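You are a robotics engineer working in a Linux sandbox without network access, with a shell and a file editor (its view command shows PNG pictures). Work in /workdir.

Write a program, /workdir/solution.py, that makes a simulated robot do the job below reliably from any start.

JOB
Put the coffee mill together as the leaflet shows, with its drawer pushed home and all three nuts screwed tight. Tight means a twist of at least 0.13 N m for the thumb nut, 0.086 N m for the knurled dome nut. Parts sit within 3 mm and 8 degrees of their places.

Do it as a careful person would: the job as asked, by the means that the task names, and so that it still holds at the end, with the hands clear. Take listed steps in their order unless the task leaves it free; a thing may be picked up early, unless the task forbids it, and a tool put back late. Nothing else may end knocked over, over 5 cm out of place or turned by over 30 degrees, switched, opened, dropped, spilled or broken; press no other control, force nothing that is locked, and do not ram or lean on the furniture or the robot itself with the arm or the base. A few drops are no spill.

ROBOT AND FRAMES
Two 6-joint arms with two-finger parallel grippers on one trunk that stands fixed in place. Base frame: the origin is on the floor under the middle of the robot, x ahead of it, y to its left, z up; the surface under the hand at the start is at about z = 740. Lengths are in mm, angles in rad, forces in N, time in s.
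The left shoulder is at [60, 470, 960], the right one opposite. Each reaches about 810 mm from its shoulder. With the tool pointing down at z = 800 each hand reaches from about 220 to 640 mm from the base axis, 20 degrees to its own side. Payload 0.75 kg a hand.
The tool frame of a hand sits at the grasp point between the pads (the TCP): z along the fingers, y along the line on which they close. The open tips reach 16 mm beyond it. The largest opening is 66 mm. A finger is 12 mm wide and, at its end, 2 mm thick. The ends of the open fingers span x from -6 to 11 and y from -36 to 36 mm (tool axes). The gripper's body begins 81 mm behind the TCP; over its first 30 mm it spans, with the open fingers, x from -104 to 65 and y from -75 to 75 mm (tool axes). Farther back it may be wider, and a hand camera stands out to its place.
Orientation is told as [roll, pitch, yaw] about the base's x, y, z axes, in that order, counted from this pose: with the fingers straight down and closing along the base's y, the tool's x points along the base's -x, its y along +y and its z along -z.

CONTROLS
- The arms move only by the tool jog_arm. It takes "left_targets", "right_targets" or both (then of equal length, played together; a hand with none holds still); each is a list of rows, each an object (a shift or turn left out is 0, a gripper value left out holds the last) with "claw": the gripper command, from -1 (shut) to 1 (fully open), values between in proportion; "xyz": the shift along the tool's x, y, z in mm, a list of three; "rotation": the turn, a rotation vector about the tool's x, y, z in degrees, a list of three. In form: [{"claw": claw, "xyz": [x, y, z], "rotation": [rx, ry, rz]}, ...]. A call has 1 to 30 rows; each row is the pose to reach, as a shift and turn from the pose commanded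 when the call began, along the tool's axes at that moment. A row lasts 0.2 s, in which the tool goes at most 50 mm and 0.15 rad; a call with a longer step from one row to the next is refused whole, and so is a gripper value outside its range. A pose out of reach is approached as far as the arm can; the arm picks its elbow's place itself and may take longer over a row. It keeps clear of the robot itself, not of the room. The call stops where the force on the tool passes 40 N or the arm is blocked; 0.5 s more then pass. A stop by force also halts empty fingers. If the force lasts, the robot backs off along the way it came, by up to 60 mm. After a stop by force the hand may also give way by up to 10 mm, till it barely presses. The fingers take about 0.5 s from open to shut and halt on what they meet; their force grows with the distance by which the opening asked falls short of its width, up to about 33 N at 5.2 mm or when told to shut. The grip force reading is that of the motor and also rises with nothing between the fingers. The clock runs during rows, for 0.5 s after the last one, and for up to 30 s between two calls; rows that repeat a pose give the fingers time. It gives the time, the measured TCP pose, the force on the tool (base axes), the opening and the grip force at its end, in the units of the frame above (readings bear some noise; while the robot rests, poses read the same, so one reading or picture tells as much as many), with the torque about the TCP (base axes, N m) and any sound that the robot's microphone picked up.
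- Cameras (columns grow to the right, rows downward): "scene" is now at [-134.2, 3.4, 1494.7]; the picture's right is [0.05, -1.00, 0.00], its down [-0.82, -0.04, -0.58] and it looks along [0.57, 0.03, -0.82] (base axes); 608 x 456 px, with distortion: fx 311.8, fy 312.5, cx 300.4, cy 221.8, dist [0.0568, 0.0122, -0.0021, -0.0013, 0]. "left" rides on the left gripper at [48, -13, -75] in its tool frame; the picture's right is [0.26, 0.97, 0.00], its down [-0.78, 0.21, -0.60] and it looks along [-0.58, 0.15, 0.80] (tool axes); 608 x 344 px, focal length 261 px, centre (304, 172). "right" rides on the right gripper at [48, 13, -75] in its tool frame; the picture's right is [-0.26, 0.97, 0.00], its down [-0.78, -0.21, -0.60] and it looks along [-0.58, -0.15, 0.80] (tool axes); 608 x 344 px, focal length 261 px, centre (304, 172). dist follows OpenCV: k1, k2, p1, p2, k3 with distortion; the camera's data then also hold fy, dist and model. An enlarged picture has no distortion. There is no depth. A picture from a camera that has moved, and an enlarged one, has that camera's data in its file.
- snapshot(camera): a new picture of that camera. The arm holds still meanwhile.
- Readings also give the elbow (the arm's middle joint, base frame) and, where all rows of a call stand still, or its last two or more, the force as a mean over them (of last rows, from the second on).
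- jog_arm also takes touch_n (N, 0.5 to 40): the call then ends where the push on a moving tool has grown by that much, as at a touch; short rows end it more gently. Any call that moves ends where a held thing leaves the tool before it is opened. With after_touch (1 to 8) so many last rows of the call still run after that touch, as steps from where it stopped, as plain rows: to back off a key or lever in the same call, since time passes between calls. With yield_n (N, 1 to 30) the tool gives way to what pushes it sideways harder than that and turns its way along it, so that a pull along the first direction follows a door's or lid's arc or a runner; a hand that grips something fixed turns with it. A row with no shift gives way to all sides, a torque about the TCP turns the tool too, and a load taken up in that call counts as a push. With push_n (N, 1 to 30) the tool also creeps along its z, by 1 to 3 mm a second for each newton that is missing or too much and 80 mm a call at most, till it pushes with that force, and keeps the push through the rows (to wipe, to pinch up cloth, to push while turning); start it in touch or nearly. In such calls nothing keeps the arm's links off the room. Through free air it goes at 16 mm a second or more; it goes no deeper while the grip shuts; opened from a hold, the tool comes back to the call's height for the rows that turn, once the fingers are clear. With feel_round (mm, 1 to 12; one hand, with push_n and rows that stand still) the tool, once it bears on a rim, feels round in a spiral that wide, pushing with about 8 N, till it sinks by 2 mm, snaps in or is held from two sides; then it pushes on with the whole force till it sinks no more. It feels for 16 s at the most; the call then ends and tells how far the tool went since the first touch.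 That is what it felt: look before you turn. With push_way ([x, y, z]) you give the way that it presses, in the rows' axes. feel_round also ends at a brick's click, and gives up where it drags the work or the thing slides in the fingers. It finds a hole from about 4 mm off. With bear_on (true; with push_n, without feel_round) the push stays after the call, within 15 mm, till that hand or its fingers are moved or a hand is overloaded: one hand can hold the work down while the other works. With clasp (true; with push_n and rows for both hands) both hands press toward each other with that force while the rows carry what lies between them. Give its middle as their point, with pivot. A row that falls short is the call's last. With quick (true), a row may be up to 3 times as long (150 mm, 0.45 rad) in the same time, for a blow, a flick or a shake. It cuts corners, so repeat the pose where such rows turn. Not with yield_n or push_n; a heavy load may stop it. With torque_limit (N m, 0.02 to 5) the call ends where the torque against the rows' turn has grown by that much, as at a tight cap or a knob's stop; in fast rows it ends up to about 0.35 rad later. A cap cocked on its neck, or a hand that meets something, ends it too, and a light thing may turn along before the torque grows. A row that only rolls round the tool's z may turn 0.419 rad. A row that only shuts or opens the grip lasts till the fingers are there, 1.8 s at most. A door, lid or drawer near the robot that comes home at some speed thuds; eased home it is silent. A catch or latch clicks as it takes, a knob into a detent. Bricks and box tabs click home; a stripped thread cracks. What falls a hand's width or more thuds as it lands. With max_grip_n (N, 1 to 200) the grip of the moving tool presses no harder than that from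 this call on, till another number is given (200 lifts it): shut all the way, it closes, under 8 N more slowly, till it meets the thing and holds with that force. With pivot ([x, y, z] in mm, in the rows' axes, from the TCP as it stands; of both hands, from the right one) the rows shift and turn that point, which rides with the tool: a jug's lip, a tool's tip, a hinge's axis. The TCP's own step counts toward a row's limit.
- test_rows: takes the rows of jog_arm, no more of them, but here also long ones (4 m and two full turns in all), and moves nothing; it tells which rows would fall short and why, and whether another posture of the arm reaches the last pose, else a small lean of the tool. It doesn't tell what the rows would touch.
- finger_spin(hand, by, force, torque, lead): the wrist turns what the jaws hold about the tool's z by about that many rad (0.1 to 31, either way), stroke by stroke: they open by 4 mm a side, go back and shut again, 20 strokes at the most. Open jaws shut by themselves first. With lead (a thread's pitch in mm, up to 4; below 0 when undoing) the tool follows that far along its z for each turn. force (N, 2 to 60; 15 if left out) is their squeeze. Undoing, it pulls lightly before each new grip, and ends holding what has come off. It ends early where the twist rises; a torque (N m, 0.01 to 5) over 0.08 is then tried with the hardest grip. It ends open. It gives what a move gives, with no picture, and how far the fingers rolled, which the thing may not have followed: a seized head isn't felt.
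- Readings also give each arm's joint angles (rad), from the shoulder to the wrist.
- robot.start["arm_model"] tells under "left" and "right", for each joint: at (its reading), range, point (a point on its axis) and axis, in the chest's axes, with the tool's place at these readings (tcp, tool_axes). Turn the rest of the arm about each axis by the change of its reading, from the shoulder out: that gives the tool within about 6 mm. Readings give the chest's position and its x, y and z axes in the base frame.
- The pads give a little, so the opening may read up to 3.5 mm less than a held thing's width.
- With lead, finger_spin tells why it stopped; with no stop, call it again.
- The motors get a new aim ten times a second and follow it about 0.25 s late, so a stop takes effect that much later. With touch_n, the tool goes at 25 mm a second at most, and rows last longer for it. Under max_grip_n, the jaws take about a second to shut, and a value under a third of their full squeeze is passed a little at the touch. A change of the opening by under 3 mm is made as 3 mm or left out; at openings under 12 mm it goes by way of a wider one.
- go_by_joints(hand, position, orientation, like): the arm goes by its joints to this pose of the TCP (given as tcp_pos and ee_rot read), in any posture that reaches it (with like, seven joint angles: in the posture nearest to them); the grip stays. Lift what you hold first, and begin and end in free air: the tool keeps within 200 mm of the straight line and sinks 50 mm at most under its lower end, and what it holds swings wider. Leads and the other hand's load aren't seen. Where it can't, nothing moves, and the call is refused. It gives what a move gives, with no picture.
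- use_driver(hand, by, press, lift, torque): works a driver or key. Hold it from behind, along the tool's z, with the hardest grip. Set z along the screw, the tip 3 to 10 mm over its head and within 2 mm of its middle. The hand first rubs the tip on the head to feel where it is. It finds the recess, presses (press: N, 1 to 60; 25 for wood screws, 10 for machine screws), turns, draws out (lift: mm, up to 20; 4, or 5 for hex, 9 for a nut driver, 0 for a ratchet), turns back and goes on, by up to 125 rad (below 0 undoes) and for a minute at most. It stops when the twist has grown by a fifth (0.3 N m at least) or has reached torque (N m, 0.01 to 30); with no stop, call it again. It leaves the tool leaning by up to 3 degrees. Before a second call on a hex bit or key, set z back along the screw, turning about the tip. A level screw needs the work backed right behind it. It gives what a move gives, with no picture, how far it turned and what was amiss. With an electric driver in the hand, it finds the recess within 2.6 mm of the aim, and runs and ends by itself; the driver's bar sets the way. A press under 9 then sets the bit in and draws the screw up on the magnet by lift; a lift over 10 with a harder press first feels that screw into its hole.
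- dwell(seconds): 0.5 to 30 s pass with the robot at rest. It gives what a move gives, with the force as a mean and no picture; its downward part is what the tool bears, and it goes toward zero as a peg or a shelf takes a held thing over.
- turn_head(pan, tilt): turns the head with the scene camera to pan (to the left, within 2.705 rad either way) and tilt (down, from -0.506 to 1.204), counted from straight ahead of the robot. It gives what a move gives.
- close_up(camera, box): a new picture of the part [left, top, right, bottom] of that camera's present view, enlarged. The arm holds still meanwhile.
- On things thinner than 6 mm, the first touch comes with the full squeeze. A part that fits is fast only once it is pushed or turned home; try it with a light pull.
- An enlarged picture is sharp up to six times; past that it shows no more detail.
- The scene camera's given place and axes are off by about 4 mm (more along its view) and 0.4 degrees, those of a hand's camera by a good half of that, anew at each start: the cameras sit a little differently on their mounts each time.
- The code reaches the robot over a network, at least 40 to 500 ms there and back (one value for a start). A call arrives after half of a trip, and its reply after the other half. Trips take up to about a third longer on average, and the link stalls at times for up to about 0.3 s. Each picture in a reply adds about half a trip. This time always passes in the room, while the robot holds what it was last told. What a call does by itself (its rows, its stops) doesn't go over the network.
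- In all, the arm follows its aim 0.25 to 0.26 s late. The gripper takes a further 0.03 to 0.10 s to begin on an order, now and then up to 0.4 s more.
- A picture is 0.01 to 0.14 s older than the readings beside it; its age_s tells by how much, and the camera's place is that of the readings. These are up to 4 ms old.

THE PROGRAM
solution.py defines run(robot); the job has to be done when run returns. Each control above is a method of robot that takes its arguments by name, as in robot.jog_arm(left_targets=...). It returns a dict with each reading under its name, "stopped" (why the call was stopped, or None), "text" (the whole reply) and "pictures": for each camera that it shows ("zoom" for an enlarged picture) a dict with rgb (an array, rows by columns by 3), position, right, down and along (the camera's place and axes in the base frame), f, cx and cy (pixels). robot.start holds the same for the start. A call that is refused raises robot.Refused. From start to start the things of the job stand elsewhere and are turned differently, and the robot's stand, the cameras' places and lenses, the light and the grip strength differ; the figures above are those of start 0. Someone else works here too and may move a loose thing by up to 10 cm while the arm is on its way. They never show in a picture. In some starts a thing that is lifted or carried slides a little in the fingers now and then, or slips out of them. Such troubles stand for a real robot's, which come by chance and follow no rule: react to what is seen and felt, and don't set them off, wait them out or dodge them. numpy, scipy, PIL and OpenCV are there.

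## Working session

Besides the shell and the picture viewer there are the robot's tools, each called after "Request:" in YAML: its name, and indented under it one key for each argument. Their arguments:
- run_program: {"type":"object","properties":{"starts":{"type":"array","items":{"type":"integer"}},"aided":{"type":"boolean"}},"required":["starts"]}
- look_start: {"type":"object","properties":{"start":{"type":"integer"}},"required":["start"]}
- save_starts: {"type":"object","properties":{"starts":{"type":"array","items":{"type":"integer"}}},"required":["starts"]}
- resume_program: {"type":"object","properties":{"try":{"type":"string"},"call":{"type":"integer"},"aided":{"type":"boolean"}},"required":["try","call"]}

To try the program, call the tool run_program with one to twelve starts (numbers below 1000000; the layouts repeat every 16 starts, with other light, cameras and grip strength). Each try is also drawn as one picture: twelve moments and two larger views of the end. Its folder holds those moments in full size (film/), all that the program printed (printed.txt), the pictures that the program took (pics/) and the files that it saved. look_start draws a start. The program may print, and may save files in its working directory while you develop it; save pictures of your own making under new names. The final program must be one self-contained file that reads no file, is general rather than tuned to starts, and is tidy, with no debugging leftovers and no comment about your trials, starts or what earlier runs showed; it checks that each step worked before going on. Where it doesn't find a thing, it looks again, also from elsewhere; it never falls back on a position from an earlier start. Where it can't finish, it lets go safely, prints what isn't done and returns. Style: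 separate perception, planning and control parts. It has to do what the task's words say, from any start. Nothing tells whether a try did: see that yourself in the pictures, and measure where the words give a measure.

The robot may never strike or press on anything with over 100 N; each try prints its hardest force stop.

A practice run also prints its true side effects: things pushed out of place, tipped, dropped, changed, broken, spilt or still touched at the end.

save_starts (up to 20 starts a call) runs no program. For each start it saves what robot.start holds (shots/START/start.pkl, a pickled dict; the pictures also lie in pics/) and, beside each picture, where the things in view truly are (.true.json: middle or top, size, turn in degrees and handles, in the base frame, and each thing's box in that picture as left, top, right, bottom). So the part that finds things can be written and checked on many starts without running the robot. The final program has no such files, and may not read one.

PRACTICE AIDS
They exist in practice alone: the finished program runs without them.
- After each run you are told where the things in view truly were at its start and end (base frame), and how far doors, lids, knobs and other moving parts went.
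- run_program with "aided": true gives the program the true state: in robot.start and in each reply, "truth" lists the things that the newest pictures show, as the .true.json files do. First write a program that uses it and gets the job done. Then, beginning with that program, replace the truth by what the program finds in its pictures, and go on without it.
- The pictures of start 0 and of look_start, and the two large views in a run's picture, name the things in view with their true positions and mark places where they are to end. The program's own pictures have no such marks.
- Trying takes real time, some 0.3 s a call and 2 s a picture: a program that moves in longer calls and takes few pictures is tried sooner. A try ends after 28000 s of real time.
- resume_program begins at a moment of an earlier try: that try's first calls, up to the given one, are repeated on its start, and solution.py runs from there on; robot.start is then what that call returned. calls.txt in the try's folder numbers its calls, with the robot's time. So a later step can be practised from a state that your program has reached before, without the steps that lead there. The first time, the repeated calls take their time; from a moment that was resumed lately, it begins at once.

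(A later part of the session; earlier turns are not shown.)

```bash
cd /workdir; ls -la . src dev; wc -l src/*.py; cat src/a_geometry.py src/b_shapes.py
```

```text
.:
total 44
drwxr-xr-x  8 agent agent 4096 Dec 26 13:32 .
drwxr-xr-x 22 root  root  4096 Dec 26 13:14 ..
drwxr-xr-x  3 agent agent 4096 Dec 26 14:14 dev
-rw-r--r--  1 agent agent  637 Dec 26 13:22 mont.py
drwxr-xr-x  2 agent agent 4096 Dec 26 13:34 pics
drwxr-xr-x 28 agent agent 4096 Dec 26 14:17 runs
drwxr-xr-x 18 agent agent 4096 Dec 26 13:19 shots
-rw-r--r--  1 agent agent  356 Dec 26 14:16 solution.py
drwxr-xr-x  2 agent agent 4096 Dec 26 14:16 src
drwxr-xr-x  3 agent agent 4096 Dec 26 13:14 start0

dev:
total 92
drwxr-xr-x 3 agent agent 4096 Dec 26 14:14 .
drwxr-xr-x 8 agent agent 4096 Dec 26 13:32 ..
drwxr-xr-x 2 agent agent 4096 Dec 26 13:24 __pycache__
-rw-r--r-- 1 agent agent  869 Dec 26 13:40 an1.py
-rw-r--r-- 1 agent agent  983 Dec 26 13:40 an2.py
-rw-r--r-- 1 agent agent  617 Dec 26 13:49 an3.py
-rw-r--r-- 1 agent agent  899 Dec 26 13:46 an4.py
-rw-r--r-- 1 agent agent  524 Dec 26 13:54 an5.py
-rw-r--r-- 1 agent agent 1375 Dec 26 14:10 an6.py
-rw-r--r-- 1 agent agent 2703 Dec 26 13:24 base.py
-rw-r--r-- 1 agent agent  731 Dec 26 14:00 col.py
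-rw-r--r-- 1 agent agent 1971 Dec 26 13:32 fitbox.py
-rw-r--r-- 1 agent agent 1729 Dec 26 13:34 fitdrawer.py
-rw-r--r-- 1 agent agent 2063 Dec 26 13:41 fitfinger.py
-rw-r--r-- 1 agent agent 4514 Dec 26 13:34 fitparts.py
-rw-r--r-- 1 agent agent 3760 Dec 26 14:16 lib.py
-rw-r--r-- 1 agent agent  673 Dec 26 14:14 plantest.py
-rw-r--r-- 1 agent agent 1178 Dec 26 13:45 plot.py
-rw-r--r-- 1 agent agent 1250 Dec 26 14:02 surv.py
-rw-r--r-- 1 agent agent  562 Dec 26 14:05 surv1.py
-rw-r--r-- 1 agent agent 5783 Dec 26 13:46 viz.py

src:
total 88
drwxr-xr-x 2 agent agent  4096 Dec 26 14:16 .
drwxr-xr-x 8 agent agent  4096 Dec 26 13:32 ..
-rw-r--r-- 1 agent agent  7575 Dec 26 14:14 a_geometry.py
-rw-r--r-- 1 agent agent  5252 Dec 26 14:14 b_shapes.py
-rw-r--r-- 1 agent agent 11325 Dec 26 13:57 c_fit.py
-rw-r--r-- 1 agent agent  2965 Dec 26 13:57 d_cameras.py
-rw-r--r-- 1 agent agent 11709 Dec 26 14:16 d_survey.py
-rw-r--r-- 1 agent agent  2905 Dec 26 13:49 e_kin.py
-rw-r--r-- 1 agent agent  9696 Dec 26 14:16 f_plan.py
-rw-r--r-- 1 agent agent  8403 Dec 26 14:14 g_hand.py
-rw-r--r-- 1 agent agent  4781 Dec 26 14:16 h_job.py
  205 src/a_geometry.py
  112 src/b_shapes.py
  217 src/c_fit.py
   51 src/d_cameras.py
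  226 src/d_survey.py
   53 src/e_kin.py
  192 src/f_plan.py
  174 src/g_hand.py
  100 src/h_job.py
 1330 total
from functools import cached_property

import cv2
import numpy as np
from scipy.spatial import ConvexHull
from scipy.spatial.transform import Rotation

# =============================================================================
# Geometry. Lengths are in mm; a pose is a 4 x 4 matrix.
# =============================================================================

X, Y, Z = np.eye(3)
TOOL_DOWN = np.diag([-1.0, 1.0, -1.0, 1.0])


def unit(v):
    v = np.asarray(v, float)
    return v / np.maximum(np.linalg.norm(v, axis=-1, keepdims=True), 1e-12)


def length(v):
    return float(np.linalg.norm(v))


def pose_of(axes, origin):
    pose = np.eye(4)
    pose[:3, :3], pose[:3, 3] = axes, origin
    return pose


def shift(x, y=None, z=None):
    return pose_of(np.eye(3), x if y is None else (x, y, z))


def spin(rotvec, about=(0.0, 0.0, 0.0)):
    """A turn by a rotation vector (rad) about a point."""
    axes = Rotation.from_rotvec(rotvec).as_matrix()
    return pose_of(axes, np.asarray(about) - axes @ about)


def turn(axis, degrees, about=(0.0, 0.0, 0.0)):
    return spin(unit(axis) * np.radians(degrees), about)


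def inverse(pose):
    return pose_of(pose[:3, :3].T, -pose[:3, :3].T @ pose[:3, 3])


def apply(pose, points):
    return np.asarray(points, float) @ pose[:3, :3].T + pose[:3, 3]


def rotvec_of(pose):
    return Rotation.from_matrix(pose[:3, :3]).as_rotvec()


def gap(start, end):
    """Shift and rotation vector, in base axes, that lead from one pose to another."""
    return np.r_[end[:3, 3] - start[:3, 3], rotvec_of(end @ inverse(start))]


def moved(pose, step):
    """The pose after a step as gap() gives it."""
    return shift(step[:3]) @ spin(step[3:], pose[:3, 3]) @ pose


def between(start, end, share):
    return moved(start, gap(start, end) * share)


def degrees_between(a, b):
    return float(np.degrees(np.arccos(np.clip(unit(a) @ unit(b), -1.0, 1.0))))


def wrap(degrees, period=360.0):
    return (degrees + period / 2) % period - period / 2


def heading(v):
    return float(np.degrees(np.arctan2(v[1], v[0])))


def yaw_of(pose):
    return float(np.degrees(np.arctan2(pose[1, 0] - pose[0, 1], pose[0, 0] + pose[1, 1])))


def tilt_of(pose):
    return degrees_between(pose[:3, 2], Z)


def upright(x, y, z, yaw=0.0):
    return shift(x, y, z) @ turn(Z, yaw)


def cross_matrix(v):
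    return np.array([[0.0, -v[2], v[1]], [v[2], 0.0, -v[0]], [-v[1], v[0], 0.0]])


class Mesh:
    """A body made of flat four-sided faces, joined from lofts."""

    CREASE = np.cos(np.radians(33.0))

    def __init__(self, *lofts):
        corners, faces, edges, sides = [], [], [], []
        first_corner = first_face = 0
        for rings in lofts:
            count, n = rings.shape[:2]
            ring, k = np.meshgrid(np.arange(count - 1), np.arange(n), indexing="ij")
            low, low_next = ring * n + k, ring * n + (k + 1) % n
            faces.append(np.stack([low, low_next, low_next + n, low + n], -1).reshape(-1, 4) + first_corner)
            along = np.stack([low, low + n], -1), np.stack([ring * n + (k - 1) % n, low], -1)
            around = np.stack([low, low_next], -1), np.stack([(ring - 1) % (count - 1) * n + k, low], -1)
            for ends, neighbours in (along, around):
                edges.append(ends.reshape(-1, 2) + first_corner)
                sides.append(neighbours.reshape(-1, 2) + first_face)
            corners.append(rings.reshape(-1, 3))
            first_corner += count * n
            first_face += (count - 1) * n
        self.corners = np.concatenate(corners)
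        self.faces = self.corners[np.concatenate(faces)]
        self.normals = unit(np.cross(self.faces[:, 2] - self.faces[:, 0], self.faces[:, 3] - self.faces[:, 1]))
        self.offsets = np.einsum("ij,ij->i", self.normals, self.faces.mean(1))
        self.edges, self.sides = np.concatenate(edges), np.concatenate(sides)
        self.real = np.linalg.norm(np.diff(self.corners[self.edges], axis=1)[:, 0], axis=1) > 0.05
        self.crease = np.einsum("ij,ij->i", *self.normals[self.sides.T]) < self.CREASE
        self.middle = (self.corners.min(0) + self.corners.max(0)) / 2
        self.radius = float(np.linalg.norm(self.corners - self.middle, axis=1).max())

    @cached_property
    def skin(self):
        """Points all over the surface, some 4 mm apart."""
        points = []
        for a, b, c, d in self.faces:
            u = np.linspace(0, 1, 2 + int(max(length(b - a), length(c - d)) / 4))[:, None, None]
            v = np.linspace(0, 1, 2 + int(max(length(d - a), length(c - b)) / 4))[:, None]
            points.append(((a + (b - a) * u) * (1 - v) + (d + (c - d) * u) * v).reshape(-1, 3))
        points = np.concatenate(points)
        return points[np.unique(np.round(points / 2.5), axis=0, return_index=True)[1]]

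    def outline(self, eye):
        """The numbers of the edges that show as lines from a point, if nothing is in front."""
        one, other = (self.normals @ eye > self.offsets)[self.sides.T]
        return np.flatnonzero(self.real & ((one != other) | (self.crease & one)))

    def hides(self, eye, points, slack=0.4):
        """Which of the points lie behind this body, seen from a point."""
        hidden = np.zeros(len(points), bool)
        rays = points - eye
        reach = np.linalg.norm(rays, axis=1)
        rays = rays / reach[:, None]
        centre = self.middle - eye
        near = np.flatnonzero(centre @ centre - (rays @ centre) ** 2 < self.radius ** 2)
        front = self.normals @ eye > self.offsets
        if len(near) == 0 or not front.any():
            return hidden
        faces = self.faces[front] - eye
        walls = np.cross(faces, np.roll(faces, -1, 1)).astype(np.float32)
        close = rays[near].astype(np.float32)
        inside = close @ walls[:, 0].T <= 0
        for k in (1, 2, 3):
            inside &= close @ walls[:, k].T <= 0
        ray, face = np.nonzero(inside)
        normals = self.normals[front][face]
        facing = np.minimum(np.einsum("ij,ij->i", normals, rays[near[ray]]), -1e-9)
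        depth = (self.offsets[front][face] - normals @ eye) / facing
        hidden[near[ray[(depth > 0) & (depth < reach[near[ray]] - slack)]]] = True
        return hidden


def circle(radius, z, n=24, phase=0.0):
    angles = np.radians(phase) + np.arange(n) * 2 * np.pi / n
    return np.stack([radius * np.cos(angles), radius * np.sin(angles), np.full(n, z)], 1)


def polygon(across, sides, z, angles, phase=0.0):
    """Points at these angles on a regular polygon that has a flat facing the angle phase."""
    off = np.radians(wrap(np.asarray(angles, float) - phase, 360.0 / sides))
    radius = across / 2 / np.cos(off)
    angles = np.radians(angles)
    return np.stack([radius * np.cos(angles), radius * np.sin(angles), np.full(len(angles), z)], 1)


def rectangle(xs, ys, z):
    return np.array([[xs[0], ys[0], z], [xs[1], ys[0], z], [xs[1], ys[1], z], [xs[0], ys[1], z]], float)


def capped(*rings):
    """A loft through rings, listed upwards on the outside, and closed at both ends."""
    ends = [ring.mean(0) + (ring - ring.mean(0)) * 1e-4 for ring in (rings[0], rings[-1])]
    return np.array([ends[0], *rings, ends[1]])


def looped(*rings):
    """A loft through rings, up the outside and down the inside."""
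    return np.array([*rings, rings[0]])


def block(xs, ys, zs):
    return capped(rectangle(xs, ys, zs[0]), rectangle(xs, ys, zs[1]))


def lathe(profile, n=24, hollow=False):
    rings = [circle(radius, z, n) for radius, z in profile]
    return looped(*rings) if hollow else capped(*rings)

# =============================================================================
# Perception: the shapes of the parts, each standing on z = 0 as it does in the mill.
# =============================================================================

TABLE_Z = 740.0
BOARD_Z = 750.0
HERE = np.eye(4)
HEX_CORNERS = np.arange(30.0, 360.0, 60.0)
ROUND = np.arange(0.0, 360.0, 15.0)

LID_Z = 86.0
POCKET_Z = 74.0
STUD_XY = 52.0
STUD_TOP = 102.7


def box_mesh():
    """The drawer's opening faces -y."""
    angles = [30, 45, 90, 135, 150, 210, 225, 270, 315, 330]
    lid = capped(polygon(140, 4, POCKET_Z + 0.6, angles), polygon(140, 4, LID_Z - 0.1, angles),
                 polygon(45.9, 6, LID_Z, angles), polygon(45.9, 6, POCKET_Z + 0.7, angles))
    walls = [block((-60, -29.2), (-60, 60), (9.5, 42.5)), block((29.2, 60), (-60, 60), (9.5, 42.5)),
             block((-29.2, 29.2), (30, 60), (9.5, 42.5)), block((-60, 60), (-60, 60), (42.5, POCKET_Z - 2))]
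    stud = lathe([(2.8, LID_Z), (2.8, STUD_TOP - 1), (1.8, STUD_TOP)], 16)
    floor = POCKET_Z + 0.7
    washer = lathe([(16.1, floor), (16.1, floor + 0.1), (6.9, floor + 0.1), (6.9, floor)], hollow=True)
    bore = lathe([(4.6, floor), (4.6, floor + 0.1), (4.4, floor + 0.1), (4.4, floor)], hollow=True)
    return Mesh(lid, block((-70, 70), (-70, 70), (0, 9.2)), *walls, washer, bore,
                block((-25, 25), (-60.3, -60), (54.2, 66)),
                *(stud + [side * STUD_XY, side * STUD_XY, 0] for side in (1, -1)))


def drawer_mesh():
    """The knob points to -y."""
    outside, inside = ((-28, 28), (-31.6, 57)), ((-24.2, 24.2), (-32.1, 53.2))
    tray = capped(rectangle(*outside, 0), rectangle(*outside, 30.5), rectangle(*inside, 30.5), rectangle(*inside, 3.9))
    knob = lathe([(5, 0), (5, 4.9), (7.9, 4.9), (7.9, 16.1), (5, 19)], 20)
    return Mesh(tray, block((-29, 29), (-38, -31.6), (0.8, 38.2)), apply(shift(0, -38, 19.9) @ turn(X, 90), knob))


def ring_mesh():
    return Mesh(looped(polygon(44, 6, 0, ROUND), polygon(44, 6, 24, ROUND), circle(16, 24), circle(16, 0)))


def spindle_mesh():
    return Mesh(lathe([(3, 0), (4, 1), (4, 10), (12.6, 10), (12.6, 19.5), (7.8, 36), (5, 36), (5, 85)]),
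                capped(polygon(7.2, 6, 85, HEX_CORNERS), polygon(7.2, 6, 96.7, HEX_CORNERS)),
                lathe([(2.4, 96.7), (2.4, 106.7), (1.6, 107.5)], 16))


def hopper_mesh():
    """The ears lie along x, the bridge along y."""
    lofts = [lathe([(33.1, 0), (33.1, 11.9), (31.1, 11.9), (42, 41.8), (38.9, 41.8), (28, 11.9), (28, 0)], 32, True),
             lathe([(11.05, 40.8), (11.05, 51.9), (7.5, 51.9), (5.65, 49.6), (5.65, 40.8)], hollow=True)]
    ear = lathe([(11.05, 0), (11.05, 3.6), (4.7, 3.6), (3.9, 2.8), (3.9, 0)], 20, True) + X * STUD_XY * 2 ** 0.5
    for side in (HERE, turn(Z, 180)):
        for loft in (ear, block((32, 64.5), (-8, 8), (0, 3.1)), block((-5.9, 5.9), (9.5, 41.7), (42.4, 50.2))):
            lofts.append(apply(side, loft))
    return Mesh(*lofts)


def crank_mesh():
    """The hub is on the z axis, the knob towards x."""
    hub = looped(circle(10, 0), circle(10, 12), polygon(7.8, 6, 12, ROUND), polygon(7.8, 6, 0, ROUND))
    knob = lathe([(7.5, 4.5), (11.2, 11), (12.1, 30.1), (8, 36)]) + X * 80
    return Mesh(hub, block((8.4, 85.5), (-5.45, 5.45), (0, 4.5)), knob)


def thumb_nut_mesh():
    return Mesh(lathe([(9.9, 0), (9.9, 16), (4.2, 16), (3.3, 15.1), (3.3, 0)], hollow=True))


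def dome_nut_mesh():
    return Mesh(lathe([(11, 0), (11, 13.6), (9.6, 18), (5.7, 21)]))


def finger_lofts(opening, root):
    """Both fingers in the tool frame, from their tips back to z = root."""
    def section(z):
        back = (16.0 - z) / 50
        inner = opening / 2 + 0.2 + 4.76 * back
        return rectangle((-1.33 - 17.7 * back, 8.67 + 9.8 * back), (inner, inner + 1.4 + 16.4 * back), z)

    finger = capped(section(root), section(16.0))
    return [finger, (finger * [1, -1, 1])[:, ::-1]]


def finger_lines(opening):
    """The fingers' ends with the notches in their faces: lines that are fixed to the hand."""
    def section(z):
        back, inner = (-1.82 - z) / 50, opening / 2 + 0.2 + 4.76 * (16.0 - z) / 50
        return rectangle((2.41 - 17.7 * back, 2.41 + 10.0 * back), (inner - 0.01, inner), z)

    notch = capped(section(-42.0), section(-1.83))
    return Mesh(*finger_lofts(opening, -42.0), notch, (notch * [1, -1, 1])[:, ::-1])


def finger_screen(opening):
    """A little more than all that the fingers hide from the hand's camera."""
    inner = opening / 2
    finger = capped(rectangle((-32, 36), (inner + 4.0, inner + 40), -72),
                    rectangle((-28, 36), (inner + 4.0, inner + 36), -54),
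                    rectangle((-21.5, 21), (inner + 4.4, inner + 26), -38),
                    rectangle((-1.8, 9.2), (inner - 0.2, inner + 2.2), 16.5))
    return Mesh(finger, (finger * [1, -1, 1])[:, ::-1])


BOX, DRAWER, RING, SPINDLE = box_mesh(), drawer_mesh(), ring_mesh(), spindle_mesh()
HOPPER, CRANK, THUMB_NUT, DOME_NUT = hopper_mesh(), crank_mesh(), thumb_nut_mesh(), dome_nut_mesh()
CUP = Mesh(lathe([(16, 0), (16, 14), (12.7, 14), (12.7, 0)], hollow=True))
BOX_FRONT = Mesh(block((-25, 25), (-60.4, -60.3), (54.2, 66)), block((-29.2, 29.2), (-60.2, -60.1), (9.5, 42.5)))
```

```bash
cd /workdir; cat src/c_fit.py src/d_cameras.py
```

```text
# =============================================================================
# Perception: fitting the shapes to the edges in pictures.
# =============================================================================


class View:
    """A picture without distortion, with its camera's pose."""

    def __init__(self, picture):
        self.rgb = np.asarray(picture["rgb"])
        self.size = np.array(self.rgb.shape[1::-1])
        self.focal = float(picture["f"])
        self.centre = np.array([picture["cx"], picture["cy"]], float) - 0.5
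        axes = np.stack([picture["right"], picture["down"], picture["along"]], 1)
        self.pose = pose_of(Rotation.from_matrix(axes).as_matrix(), picture["position"])
        self.screens = []
        self._slopes = {}

    @property
    def eye(self):
        return self.pose[:3, 3]

    @cached_property
    def edge_map(self):
        return EdgeMap(self)

    def project(self, points):
        local = apply(inverse(self.pose), points)
        return self.centre + self.focal * local[..., :2] / np.maximum(local[..., 2:], 1.0)

    def rays(self, pixels):
        flat = (np.asarray(pixels, float) - self.centre) / self.focal
        return unit(np.concatenate([flat, np.ones_like(flat[..., :1])], -1) @ self.pose[:3, :3].T)

    def on_level(self, pixels, z):
        rays = self.rays(pixels)
        return self.eye + rays * (z - self.eye[2]) / rays[..., 2:]

    def holds(self, pixels, border=2):
        return np.all((pixels >= border) & (pixels <= self.size - 1 - border), axis=-1)

    def slopes(self, blur):
        """The relative change of each colour per pixel, to the right and downwards."""
        if blur not in self._slopes:
            light = cv2.GaussianBlur(np.log(self.rgb.astype(np.float32) + 25.0), (0, 0), blur)
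            self._slopes[blur] = [cv2.Scharr(light, -1, *way) * (blur / 13.0) for way in ((1, 0), (0, 1))]
        return self._slopes[blur]

    def hidden(self, points, bodies):
        hidden = np.zeros(len(points), bool)
        for mesh, pose in bodies:
            back, rest = inverse(pose), np.flatnonzero(~hidden)
            hidden[rest] = mesh.hides(apply(back, self.eye), apply(back, points[rest]))
        return hidden


class Outline:
    """Evenly spaced points on the lines that some bodies show in a view."""

    def __init__(self, view, bodies, screens=(), spacing=5.0, most=700):
        ends, owners, numbers = [], [], []
        for k, (mesh, pose) in enumerate(bodies):
            edges = mesh.outline(apply(inverse(pose), view.eye))
            ends.append(apply(pose, mesh.corners[mesh.edges[edges]]))
            owners.append(np.full(len(edges), k))
            numbers.append(edges)
        ends, owners, numbers = np.concatenate(ends), np.concatenate(owners), np.concatenate(numbers)
        ahead = ((ends - view.eye) @ view.pose[:3, 2]).min(1) > 5.0
        spans = np.linalg.norm(np.diff(view.project(ends), axis=1)[:, 0], axis=1)
        total = np.r_[0.0, np.cumsum(np.minimum(spans, 2000.0) * ahead)]
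        marks = np.arange(spacing / 2, total[-1], max(spacing, total[-1] / (4 * most)))
        edge = np.searchsorted(total, marks, side="right") - 1
        share = (marks - total[edge]) / (total[edge + 1] - total[edge])
        ways = ends[edge, 1] - ends[edge, 0]
        points = ends[edge, 0] + ways * share[:, None]
        keep = np.flatnonzero(view.holds(view.project(points), 3))
        keep = keep[::1 + len(keep) // (2 * most)]
        keep = keep[~view.hidden(points[keep], [*view.screens, *screens, *bodies])]
        self.view, self.points = view, points[keep]
        self.owners, self.edges, self.shares = owners[edge[keep]], numbers[edge[keep]], share[keep]
        self.pixels = view.project(self.points)
        along = unit(view.project(self.points + unit(ways[keep]) * 0.1) - self.pixels)
        self.normals = along[:, ::-1] * [1.0, -1.0]

    def __len__(self):
        return len(self.points)

    def contrast(self, reach, blur):
        """How strong an edge along the line is at each pixel's step across it."""
        steps = np.arange(-reach, reach + 1)
        spots = (self.pixels[:, None] + self.normals[:, None] * steps[:, None]).astype(np.float32)
        side = (self.normals[:, None, ::-1] * [1.5, -1.5]).astype(np.float32)
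        dx, dy = (sum(cv2.remap(slope, spots + k * side, None, cv2.INTER_LINEAR) for k in (-1, 0, 1)) / 3
                  for slope in self.view.slopes(blur))
        nx, ny = self.normals.T[:, :, None, None]
        return np.linalg.norm(dx * nx + dy * ny, axis=2), np.linalg.norm(dy * nx - dx * ny, axis=2)

    def edges_near(self, reach, blur=1.0, count=4):
        """For each point the offsets and weights of the strongest edges within reach."""
        across, along = self.contrast(reach + 1, blur)
        before, here, after = across[:, :-2], across[:, 1:-1], across[:, 2:]
        clear = np.maximum(here - 1.5 * along[:, 1:-1] - EDGE_FLOOR, 0.0) * ((here > before) & (here >= after))
        fine = 0.5 * (before - after) / np.minimum(before - 2 * here + after, -1e-9)
        best = np.argsort(-clear, axis=1)[:, :count]
        clear = np.take_along_axis(clear, best, 1)
        return best - reach + np.clip(np.take_along_axis(fine, best, 1), -0.5, 0.5), clear / (clear + EDGE_HALF)

    def leverage(self, origin):
        """How far each point moves across its line, in pixels, per step of the bodies."""
        axes = self.view.pose[:3, :3]
        local = (self.points - self.view.eye) @ axes
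        depth = local[:, 2:]
        slant = -(self.normals * local[:, :2]).sum(1, keepdims=True) / depth
        push = (self.view.focal / depth * np.hstack([self.normals, slant])) @ axes.T
        return np.hstack([push, np.cross(self.points - origin, push)])


EDGE_FLOOR = 0.012
EDGE_HALF = 0.06


def doubt(mm, degrees, lever=(0.0, 0.0, 0.0)):
    """The covariance of a pose that may shift, and turn about a point at lever from its origin."""
    spread = np.diag(np.r_[np.ones(3) * mm, np.radians(np.ones(3) * degrees)])
    spread[:3, 3:] = cross_matrix(np.asarray(lever, float)) @ spread[3:, 3:]
    return spread @ spread.T


class Fit:
    """A pose, with the share of its outline that lies on edges and what doubt is left."""

    def __init__(self, pose, score=0.0, count=0, covariance=None):
        self.pose, self.score, self.count, self.covariance = pose, score, count, covariance


def fit_pose(views, shape, start, covariance, prior=None, screens=(), reaches=(12, 8, 5, 3, 3)):
    """Moves a shape, a list of meshes with their poses in it, onto the edges in the views."""
    prior = start if prior is None else prior
    stiffness = np.linalg.inv(covariance)
    pose, score, count, normal = start, 0.0, 0, stiffness
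    for reach in reaches:
        bodies = [(mesh, pose @ place) for mesh, place in shape]
        outlines = [line for line in (Outline(view, bodies, screens) for view in views) if len(line)]
        count = sum(map(len, outlines))
        if count < 12:
            return Fit(pose, 0.0, count, covariance)
        found = [line.edges_near(reach, 1.0 if reach < 10 else 1.6) for line in outlines]
        offsets, strengths = (np.concatenate(part) for part in zip(*found))
        leverage = np.concatenate([line.leverage(pose[:3, 3]) for line in outlines])
        step, strain = np.zeros(6), gap(prior, pose)
        for width in np.geomspace(reach / 1.5, max(0.6, reach / 6), 6):
            misses = offsets - (leverage @ step)[:, None]
            weights = strengths * np.exp(-0.5 * (misses / width) ** 2)
            weights = weights / (weights.sum(1, keepdims=True) + 0.15)
            weights = weights * (0.25 / (width ** 2 + 0.3))
            normal = leverage.T @ (leverage * weights.sum(1, keepdims=True)) + stiffness
            step = np.linalg.solve(normal, leverage.T @ (weights * offsets).sum(1) - stiffness @ strain)
        misses = offsets - (leverage @ step)[:, None]
        score = float((strengths * np.exp(-0.5 * (misses / 1.0) ** 2)).max(1).mean())
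        pose = moved(pose, step)
    return Fit(pose, score, count, np.linalg.inv(normal))


class EdgeMap:
    """A view's edges, sorted by direction and widened, to slide outlines over."""

    DIRECTIONS = 12

    def __init__(self, view, shrink=2):
        self.view, self.shrink = view, shrink
        dx, dy = view.slopes(1.0 if shrink < 3 else 1.6)
        xx, yy, xy = (cv2.GaussianBlur((a * b).sum(2), (0, 0), 1.0) for a, b in ((dx, dx), (dy, dy), (dx, dy)))
        strength = np.maximum(np.hypot(xx - yy, 2 * xy) ** 0.5 - 1.5 * EDGE_FLOOR, 0.0)
        strength, angle = strength / (strength + EDGE_HALF), 0.5 * np.arctan2(2 * xy, xx - yy)
        self.layers = []
        for k in range(self.DIRECTIONS):
            layer = strength * np.cos(angle - np.pi * k / self.DIRECTIONS) ** 12
            layer = cv2.GaussianBlur(cv2.dilate(layer, np.ones((3, 3), np.uint8)), (0, 0), 0.6 * shrink)
            self.layers.append(layer[::shrink, ::shrink])
        self.layers = np.array(self.layers, np.float32)

    def slide(self, outline, reach):
        """The outline's mean match for every shift within reach pixels, and those shifts."""
        n = int(np.ceil(reach / self.shrink))
        height, width = self.layers.shape[1:]
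        angles = np.arctan2(outline.normals[:, 1], outline.normals[:, 0])
        layers = np.round(angles * self.DIRECTIONS / np.pi).astype(int) % self.DIRECTIONS
        total = np.zeros((2 * n + 1, 2 * n + 1), np.float32)
        for layer, (x, y) in zip(layers, np.round(outline.pixels / self.shrink).astype(int)):
            left, top, right, bottom = max(x - n, 0), max(y - n, 0), min(x + n + 1, width), min(y + n + 1, height)
            total[top - y + n:bottom - y + n, left - x + n:right - x + n] += self.layers[layer, top:bottom, left:right]
        return total / max(len(outline), 1), np.arange(-n, n + 1) * self.shrink

    def best_shifts(self, outline, reach, count=1):
        total, shifts = self.slide(outline, reach)
        rows, columns = np.nonzero(total >= cv2.dilate(total, np.ones((5, 5), np.uint8)))
        order = np.argsort(-total[rows, columns])[:count]
        return [(float(total[rows[k], columns[k]]), np.array([shifts[columns[k]], shifts[rows[k]]])) for k in order]


def fit_near(views, shape, expected, covariance, reach, screens=(), rolls=(-3.0, 0.0, 3.0), scales=(1.0,)):
    """Fits a shape that may lie up to reach mm beside where it is expected."""
    view, starts = views[0], []
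    edges = view.edge_map
    middle = apply(expected @ shape[0][1], shape[0][0].middle)
    ray, pixel = middle - view.eye, view.project(middle)
    pixels = reach * view.focal / max(ray @ view.pose[:3, 2], 30.0)
    for roll in rolls:
        for scale in scales:
            pose = shift(ray * (scale - 1)) @ turn(ray, roll, middle) @ expected
            outline = Outline(view, [(mesh, pose @ place) for mesh, place in shape], screens, 6.0, 250)
            for match, offset in edges.best_shifts(outline, pixels, 2):
                starts.append((match, shift(view.rays(pixel + offset) * length(ray) * scale - ray * scale) @ pose))
    starts.sort(key=lambda start: -start[0])
    fits = [fit_pose(views, shape, pose, covariance, expected, screens) for _, pose in starts[:3]]
    return max(fits, key=lambda fit: fit.score)

# =============================================================================
# Perception: the cameras.
# =============================================================================


class Camera:
    """Takes enlarged pictures of places, given in the frame of the camera's pose."""

    def __init__(self, link, name, picture):
        self.link, self.name = link, name
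        self.size = np.array(picture["rgb"].shape[1::-1], float)
        self.matrix = np.array([[picture["f"], 0, picture["cx"]], [0, picture.get("fy", picture["f"]), picture["cy"]],
                                [0, 0, 1.0]])
        self.distortion = np.asarray(picture.get("dist", np.zeros(5)), float)

    def close_up(self, pose, points=None, margin=0.0):
        """A view that holds the points, with a margin in mm; without points, the widest one."""
        low, high = np.zeros(2), self.size
        if points is not None:
            local = apply(inverse(pose), points).reshape(-1, 3)
            local[:, 2] = np.maximum(local[:, 2], 20.0)
            pixels = cv2.projectPoints(local, np.zeros(3), np.zeros(3), self.matrix, self.distortion)[0][:, 0]
            pad = margin * self.matrix[0, 0] / local[:, 2:]
            low, high = np.clip((pixels - pad).min(0), 0, self.size), np.clip((pixels + pad).max(0), 0, self.size)
        span = self.size * np.clip(((high - low) / self.size).max(), 1 / 6, 1.0)
        corner = np.clip((low + high - span) / 2, 0, self.size - span)
        box = [int(round(value)) for value in (*corner, *(corner + span))]
        view = View(self.link.call("close_up", camera=self.name, box=box)["pictures"]["zoom"])
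        view.pose = pose
        return view


def plan_view(views, xs, ys, scale):
    """Joins views from one point into one that looks straight down, with scale mm a pixel on the table."""
    eye = views[0].eye
    size = (int((ys[1] - ys[0]) / scale), int((xs[1] - xs[0]) / scale))
    plan = View({"rgb": np.zeros((size[1], size[0], 3), np.uint8), "f": (eye[2] - TABLE_Z) / scale,
                 "cx": (ys[1] - eye[1]) / scale, "cy": (xs[1] - eye[0]) / scale,
                 "right": -Y, "down": -X, "along": -Z, "position": eye})
    total, weight = np.zeros(plan.rgb.shape, np.float32), np.full(plan.rgb.shape[:2], 1e-6, np.float32)
    corners = np.array([[0, 0], [size[0], 0], size, [0, size[1]]], np.float32)
    for view in views:
        seen = view.project(plan.on_level(corners, TABLE_Z)).astype(np.float32)
        warp = cv2.getPerspectiveTransform(seen, corners)
        ramps = [np.maximum(np.minimum(np.arange(n), np.arange(n)[::-1]) - 2.0, 0.0) for n in view.size]
        share = cv2.warpPerspective((np.minimum.outer(ramps[1], ramps[0]) ** 3).astype(np.float32), warp, size)
        total += cv2.warpPerspective(view.rgb, warp, size, flags=cv2.INTER_CUBIC) * share[..., None]
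        weight += share
    plan.rgb = np.clip(total / weight[..., None] + 0.5, 0, 255).astype(np.uint8)
    return plan
```

```bash
cd /workdir; cat src/d_survey.py src/e_kin.py
```

```text
# =============================================================================
# Perception: finding the parts on the table.
# =============================================================================


def ring_of(radius, z, n=6):
    return circle(radius, z, n).tolist()


class Kind:
    """A sort of part: its shape, after how many degrees it looks the same, and spots of its colours."""

    def __init__(self, name, mesh, period, tips, **spots):
        self.name, self.mesh, self.period, self.tips = name, mesh, period, tips
        self.spots = [(colour, np.array(point, float)) for colour, points in spots.items() for point in points]
        self.shape = [(mesh, HERE)]


KINDS = {kind.name: kind for kind in (
    Kind("box", BOX, 360, False, red=[[x, y, LID_Z] for x in (-64, 0, 64) for y in (-64, 0, 64) if x or y],
         brass=[[STUD_XY, STUD_XY, 95], [-STUD_XY, -STUD_XY, 95]], steel=ring_of(11, POCKET_Z, 4)),
    Kind("hopper", HOPPER, 180, True, brass=ring_of(38, 40, 8) + [[x, 0, 3] for x in (-75, -55, 55, 75)]),
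    Kind("ring", RING, 60, True, steel=ring_of(19.5, 23, 12)),
    Kind("crank", CRANK, 360, True, steel=[[0, 0, 8], [20, 0, 3], [35, 0, 3], [50, 0, 3]],
         red=[[80, 0, 18], [80, 0, 30]]),
    Kind("drawer", DRAWER, 360, True, red=[[x, -35, 36] for x in (-24, -12, 0, 12, 24)], brass=[[0, -50, 24]],
         plain=[[x, y, 30] for x in (-26, 26) for y in (10, 50)]),
    Kind("spindle", SPINDLE, 60, False, steel=ring_of(5, 24, 4) + [[0, 0, 33]], plain=ring_of(25, 24, 4)),
    Kind("thumb nut", THUMB_NUT, 0, False, brass=ring_of(6.5, 15) + [[0, 0, 5], [0, 0, 10]], plain=ring_of(24, 8)),
    Kind("dome nut", DOME_NUT, 0, False, chrome=ring_of(4, 18, 4), plain=ring_of(22, 12)))}
BOARDS = {"left": Mesh(block((-120, 120), (-95, 95), (0, 9.5))), "right": Mesh(block((-120, 120), (-105, 105), (0, 9.5)))}
TABLE_X, TABLE_Y = (200.0, 790.0), (-500.0, 560.0)
FARTHEST_X = 715.0
PLAN_SCALE = 0.7


def ramp(value, low, high):
    return np.clip((value - low) / (high - low), 0.0, 1.0)


def colour_maps(view):
    """How much each pixel looks like each material, judged against the table. Paper and the robot count as plain."""
    light = np.log(cv2.GaussianBlur(view.rgb.astype(np.float32), (0, 0), 1.2) + 8.0)
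    light -= np.median(light[::4, ::4].reshape(-1, 3), axis=0)
    warm, yellow, dark = light[..., 0] - light[..., 1], light[..., 1] - light[..., 2], -light.mean(2)
    grey = ramp(-warm, 0.08, 0.17) * ramp(-yellow, 0.08, 0.2)
    maps = {"brass": ramp(yellow, 0.2, 0.42)}
    maps["red"] = ramp(warm, 0.04, 0.12) * ramp(dark, 0.15, 0.35) * (1 - maps["brass"])
    maps["steel"] = np.maximum(ramp(dark, 0.35, 0.7) * ramp(-warm, -0.06, 0.04), grey)
    maps["chrome"] = grey * ramp(-dark, -0.7, -0.4)
    sheets = cv2.morphologyEx((grey > 0.5).astype(np.uint8), cv2.MORPH_OPEN, np.ones((31, 61), np.uint8))
    sheets = cv2.dilate(cv2.morphologyEx(sheets, cv2.MORPH_CLOSE, np.ones((1, 301), np.uint8)), np.ones((15, 151), np.uint8))
    maps = {colour: shares * (1 - sheets) for colour, shares in maps.items()}
    maps["plain"] = 1 - np.max(list(maps.values()), axis=0)
    return maps


def covered(view, mesh, pose):
    """The pixels that a body takes up."""
    mask = np.zeros(view.rgb.shape[:2], np.uint8)
    for face in np.round(view.project(apply(pose, mesh.faces))).astype(np.int32):
        cv2.fillConvexPoly(mask, face, 1)
    return cv2.dilate(mask, np.ones((7, 7), np.uint8)) > 0


class Survey:
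    """What stands where in a plan view. Things that have been found hide what is looked for later."""

    GRID = 3.0

    def __init__(self, plan):
        self.plan, self.colours, self.bodies = plan, colour_maps(plan), []

    def add(self, mesh, pose):
        self.bodies.append((mesh, pose))
        mask = covered(self.plan, mesh, pose)
        for colour, shares in self.colours.items():
            shares[mask] = 0.7 if colour == "plain" else 0.0

    def guesses(self, kind, stance, count):
        """The poses at which the colours fit best."""
        maps = {colour: cv2.GaussianBlur(shares, (0, 0), 2.5) for colour, shares in self.colours.items()}
        size = (int((FARTHEST_X - TABLE_X[0]) / self.GRID), int((TABLE_Y[1] - TABLE_Y[0]) / self.GRID))
        cells = np.array([[0, 0], [100, 0], [0, 100]], np.float32)
        period, peaks = kind.period if stance is HERE else 360, []
        level = TABLE_Z if kind.mesh is BOX else (TABLE_Z + BOARD_Z) / 2
        for yaw in np.arange(0.0, max(period, 1.0), 10.0):
            first = upright(TABLE_X[0], TABLE_Y[0], level, yaw) @ stance
            own, plain = [], []
            for colour, point in kind.spots:
                pixels = self.plan.project(apply(first, point) + np.c_[cells, np.zeros(3)] * self.GRID)
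                warp = cv2.getAffineTransform(cells, pixels.astype(np.float32))
                shares = cv2.warpAffine(maps[colour], warp, size, flags=cv2.INTER_LINEAR | cv2.WARP_INVERSE_MAP)
                (plain if colour == "plain" else own).append(shares)
            match = np.mean(own, axis=0) * (0.3 + 0.7 * np.mean(plain, axis=0) if plain else 1.0)
            for row, column in zip(*np.nonzero((match >= cv2.dilate(match, np.ones((9, 9)))) & (match > 0.25))):
                peaks.append((match[row, column], yaw, shift(column * self.GRID, row * self.GRID, 0.0) @ first))
        kept = []
        for match, yaw, pose in sorted(peaks, key=lambda peak: -peak[0]):
            middle = apply(pose, kind.mesh.middle)
            if all(length(middle - apply(other, kind.mesh.middle)) > 20 or abs(wrap(yaw - its, max(period, 1))) > 25
                   for _, its, other in kept):
                kept.append((match, yaw, pose))
                if len(kept) == count:
                    break
        return [(match, pose) for match, _, pose in kept]

    def slid(self, kind, pose, reach):
        """How well the outline matches at its best shift within reach mm, and the pose there."""
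        middle = apply(pose, kind.mesh.middle)
        outline = Outline(self.plan, [(kind.mesh, pose)], self.bodies, 6.0, 150)
        match, offset = self.plan.edge_map.best_shifts(outline, reach / PLAN_SCALE)[0]
        there = self.plan.on_level(self.plan.project(middle) + offset, middle[2])
        return match * min(len(outline) / 20, 1.0), shift(there - middle) @ pose

    def refined(self, kind, pose):
        """Turns and tips a guess for as long as its outline matches better."""
        match, pose = self.slid(kind, pose, 8 + kind.mesh.radius / 3)
        for degrees in (10.0, 10.0, 5.0, 5.0, 2.5):
            middle = apply(pose, kind.mesh.middle)
            ways = [*([Z, -Z] if kind.period else []), *(circle(1, 0, 8) if kind.tips else [])]
            tried = [self.slid(kind, turn(way, degrees, middle) @ pose, 8 + kind.mesh.radius / 6) for way in ways]
            match, pose = max([(match, pose), *tried], key=lambda one: one[0])
        return match, pose

    def find(self, kind, stance=HERE):
        """The best fit of a kind of part, or None."""
        starts = [(colours, *self.refined(kind, guess))
                  for colours, guess in self.guesses(kind, stance, 12 if kind.period == 360 else 8)]
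        lean, fits = 4.0 if kind.tips else 0.6, []
        for colours, _, pose in sorted(starts, key=lambda start: -start[1] - 0.2 * start[0])[:4]:
            spread = doubt([8, 8, 6 if kind.mesh is BOX else 1], [lean, lean, 6])
            fit = fit_pose([self.plan], kind.shape, pose, spread, screens=self.bodies, reaches=(12, 8, 6, 4, 3, 3))
            fits.append((fit.score + 0.3 * colours, fit))
        return max(fits, key=lambda fit: fit[0])[1] if fits else None

    def find_board(self, side):
        mesh, fits = BOARDS[side], []
        edges = EdgeMap(self.plan, 4)
        for yaw in range(-12, 13, 2):
            pose = upright(540.0, 230.0 if side == "left" else -190.0, TABLE_Z, yaw)
            match, offset = edges.best_shifts(Outline(self.plan, [(mesh, pose)], (), 10.0, 150), 230)[0]
            there = self.plan.on_level(self.plan.project(pose[:3, 3]) + offset, TABLE_Z)
            fits.append((match, shift(there - pose[:3, 3]) @ pose))
        pose = max(fits, key=lambda fit: fit[0])[1]
        return fit_pose([self.plan], [(mesh, HERE)], pose, doubt([8, 8, 0.3], [0.1, 0.1, 3]), screens=self.bodies)


class Thing:
    def __init__(self, kind, pose):
        self.kind, self.pose = kind, pose

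    @property
    def body(self):
        return self.kind.mesh, self.pose

    @property
    def middle(self):
        return apply(self.pose, self.kind.mesh.middle)


SURVEY_ORDER = ("hopper", "ring", "crank", "drawer", "spindle", "thumb nut", "dome nut")


class Bench:
    """What is known to be where: the box, the parts that are fitted to it, the loose parts and the boards."""

    def __init__(self, link):
        link.call("turn_head", pan=0.0, tilt=0.85)
        picture = link.call("snapshot", camera="scene")["pictures"]["scene"]
        self.camera, self.head = Camera(link, "scene", picture), View(picture).pose
        self.box, self.fitted, self.loose, self.boards, self.cups, self.views = None, [], [], [], [], []

    @property
    def mill(self):
        """The box with what is fitted to it, as a shape."""
        return [(BOX, HERE), *(part.body for part in self.fitted)]

    def bodies(self, without=None):
        mill = [] if without is self.box else [(mesh, self.box.pose @ place) for mesh, place in self.mill]
        return [*mill, *(thing.body for thing in self.loose if thing is not without), *self.cups]

    def room(self, without=None):
        return Room(self.bodies(without), self.boards)

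    def photograph(self):
        xs, ys = np.linspace(*TABLE_X, 3), np.linspace(TABLE_Y[0] + 25, TABLE_Y[1] - 25, 4)
        self.views = [self.camera.close_up(self.head, rectangle(xs[i:], ys[k:], TABLE_Z), 12.0)
                      for i in range(2) for k in range(3)]

    def survey(self):
        """Finds everything in the newest photographs."""
        for view in self.views:
            view.pose = self.head
        survey = Survey(plan_view(self.views, (TABLE_X[0] - 10, TABLE_X[1] + 40), TABLE_Y, PLAN_SCALE))
        fit = survey.find(KINDS["box"])
        self.box = Thing(KINDS["box"], fit.pose)
        survey.add(*self.box.body)
        self.loose = []
        for name in SURVEY_ORDER:
            for _ in range(2 if name == "thumb nut" else 1):
                fit = survey.find(KINDS[name])
                if fit and fit.score > 0.25:
                    self.loose.append(Thing(KINDS[name], fit.pose))
                    survey.add(KINDS[name].mesh, fit.pose)
        self.boards = [(BOARDS[side], survey.find_board(side).pose) for side in BOARDS]
        for thing in self.loose:
            self.set_down(thing)
        self.cups = self.cups or [(CUP, thing.pose) for thing in self.loose if thing.kind.name == "spindle"]

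    def set_down(self, thing):
        """Moves a thing along the line of sight until it rests on the table or a board."""
        ray, room = thing.middle - self.head[:3, 3], Room([], self.boards)
        skin = apply(thing.pose, thing.kind.mesh.skin)
        for drop in np.arange(-12.0, 15.0):
            step = ray * drop / -ray[2]
            if (skin[:, 2] + step[2] - room.floor(skin + step, -3.0)).min() < 0.5:
                break
        thing.pose = shift(step) @ thing.pose

    def aim_head(self, box):
        """Corrects the head camera's axes so that it sees the box where the hands do."""
        eye, lid = self.head[:3, 3], Z * LID_Z
        seen, felt = unit(apply(self.box.pose, lid) - eye), unit(apply(box, lid) - eye)
        self.head = spin(np.cross(seen, felt), eye) @ self.head

# =============================================================================
# Planning: what the arms reach.
# =============================================================================


class Kinematics:
    """One arm: waist, shoulder, elbow and a wrist whose three axes meet."""

    def __init__(self, model, chest):
        used = [0, 1, 3, 4, 5, 6]
        self.axes, self.points = unit(np.array(model["axis"])[used]), np.array(model["point"])[used] + chest
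        self.at, self.range = np.array(model["at"])[used], np.array(model["range"])[used]
        self.shoulder, elbow, wrist = self.points[[1, 2, 4]]
        self.upper, self.fore = length(elbow - self.shoulder), length(wrist - elbow)
        self.hand = length(np.array(model["tcp"]) + chest - wrist)
        self.side = float(np.sign(self.axes[0, 2]))
        rise = unit(elbow - self.shoulder)
        self.crook = float(np.arctan2(rise @ (turn(Z, np.degrees(self.side * self.at[0]))[:3, 0]), rise[2]) - self.at[1])

    def frames(self, q):
        """The elbow's place, the wrist's place and the tool's axes."""
        plane = spin(Z * self.side * q[0])
        elbow = self.shoulder + (plane @ spin(Y * (q[1] + self.crook)))[:3, 2] * self.upper
        forearm = plane @ spin(Y * (q[1] + q[2]))
        tool = forearm @ spin(Z * self.side * q[3]) @ spin(Y * q[4]) @ spin(Z * self.side * q[5])
        return elbow, elbow + forearm[:3, 2] * self.fore, tool[:3, :3]

    def forward(self, q):
        _, wrist, axes = self.frames(q)
        return pose_of(axes, wrist + axes[:, 2] * self.hand)

    def jacobian(self, q):
        """The tool's step, as gap() gives it, per rad of each joint."""
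        here = self.forward(q)
        return np.array([gap(here, self.forward(q + step)) for step in np.eye(6) * 1e-4]).T / 1e-4

    def stretch(self, pose):
        """How far the wrist is from the shoulder with the tool at this pose."""
        return length(pose[:3, 3] - pose[:3, 2] * self.hand - self.shoulder)

    def solve(self, pose):
        """The joint angles for a pose, with the elbow up and the wrist bent down."""
        reach = pose[:3, 3] - pose[:3, 2] * self.hand - self.shoulder
        span = min(length(reach), self.upper + self.fore - 1e-3)
        waist = np.arctan2(reach[1], reach[0])
        bend = np.arccos((span ** 2 - self.upper ** 2 - self.fore ** 2) / (2 * self.upper * self.fore))
        lean = (np.arctan2(length(reach[:2]), reach[2])
                - np.arctan2(self.fore * np.sin(bend), self.upper + self.fore * np.cos(bend)))
        rest = (spin(Z * waist) @ spin(Y * (lean + bend)))[:3, :3].T @ pose[:3, :3]
        roll, twist = np.arctan2(rest[1, 2], rest[0, 2]), np.arctan2(rest[2, 1], -rest[2, 0])
        return np.array([self.side * waist, lean - self.crook, bend + self.crook,
                         self.side * roll, np.arccos(np.clip(rest[2, 2], -1, 1)), self.side * twist])
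```

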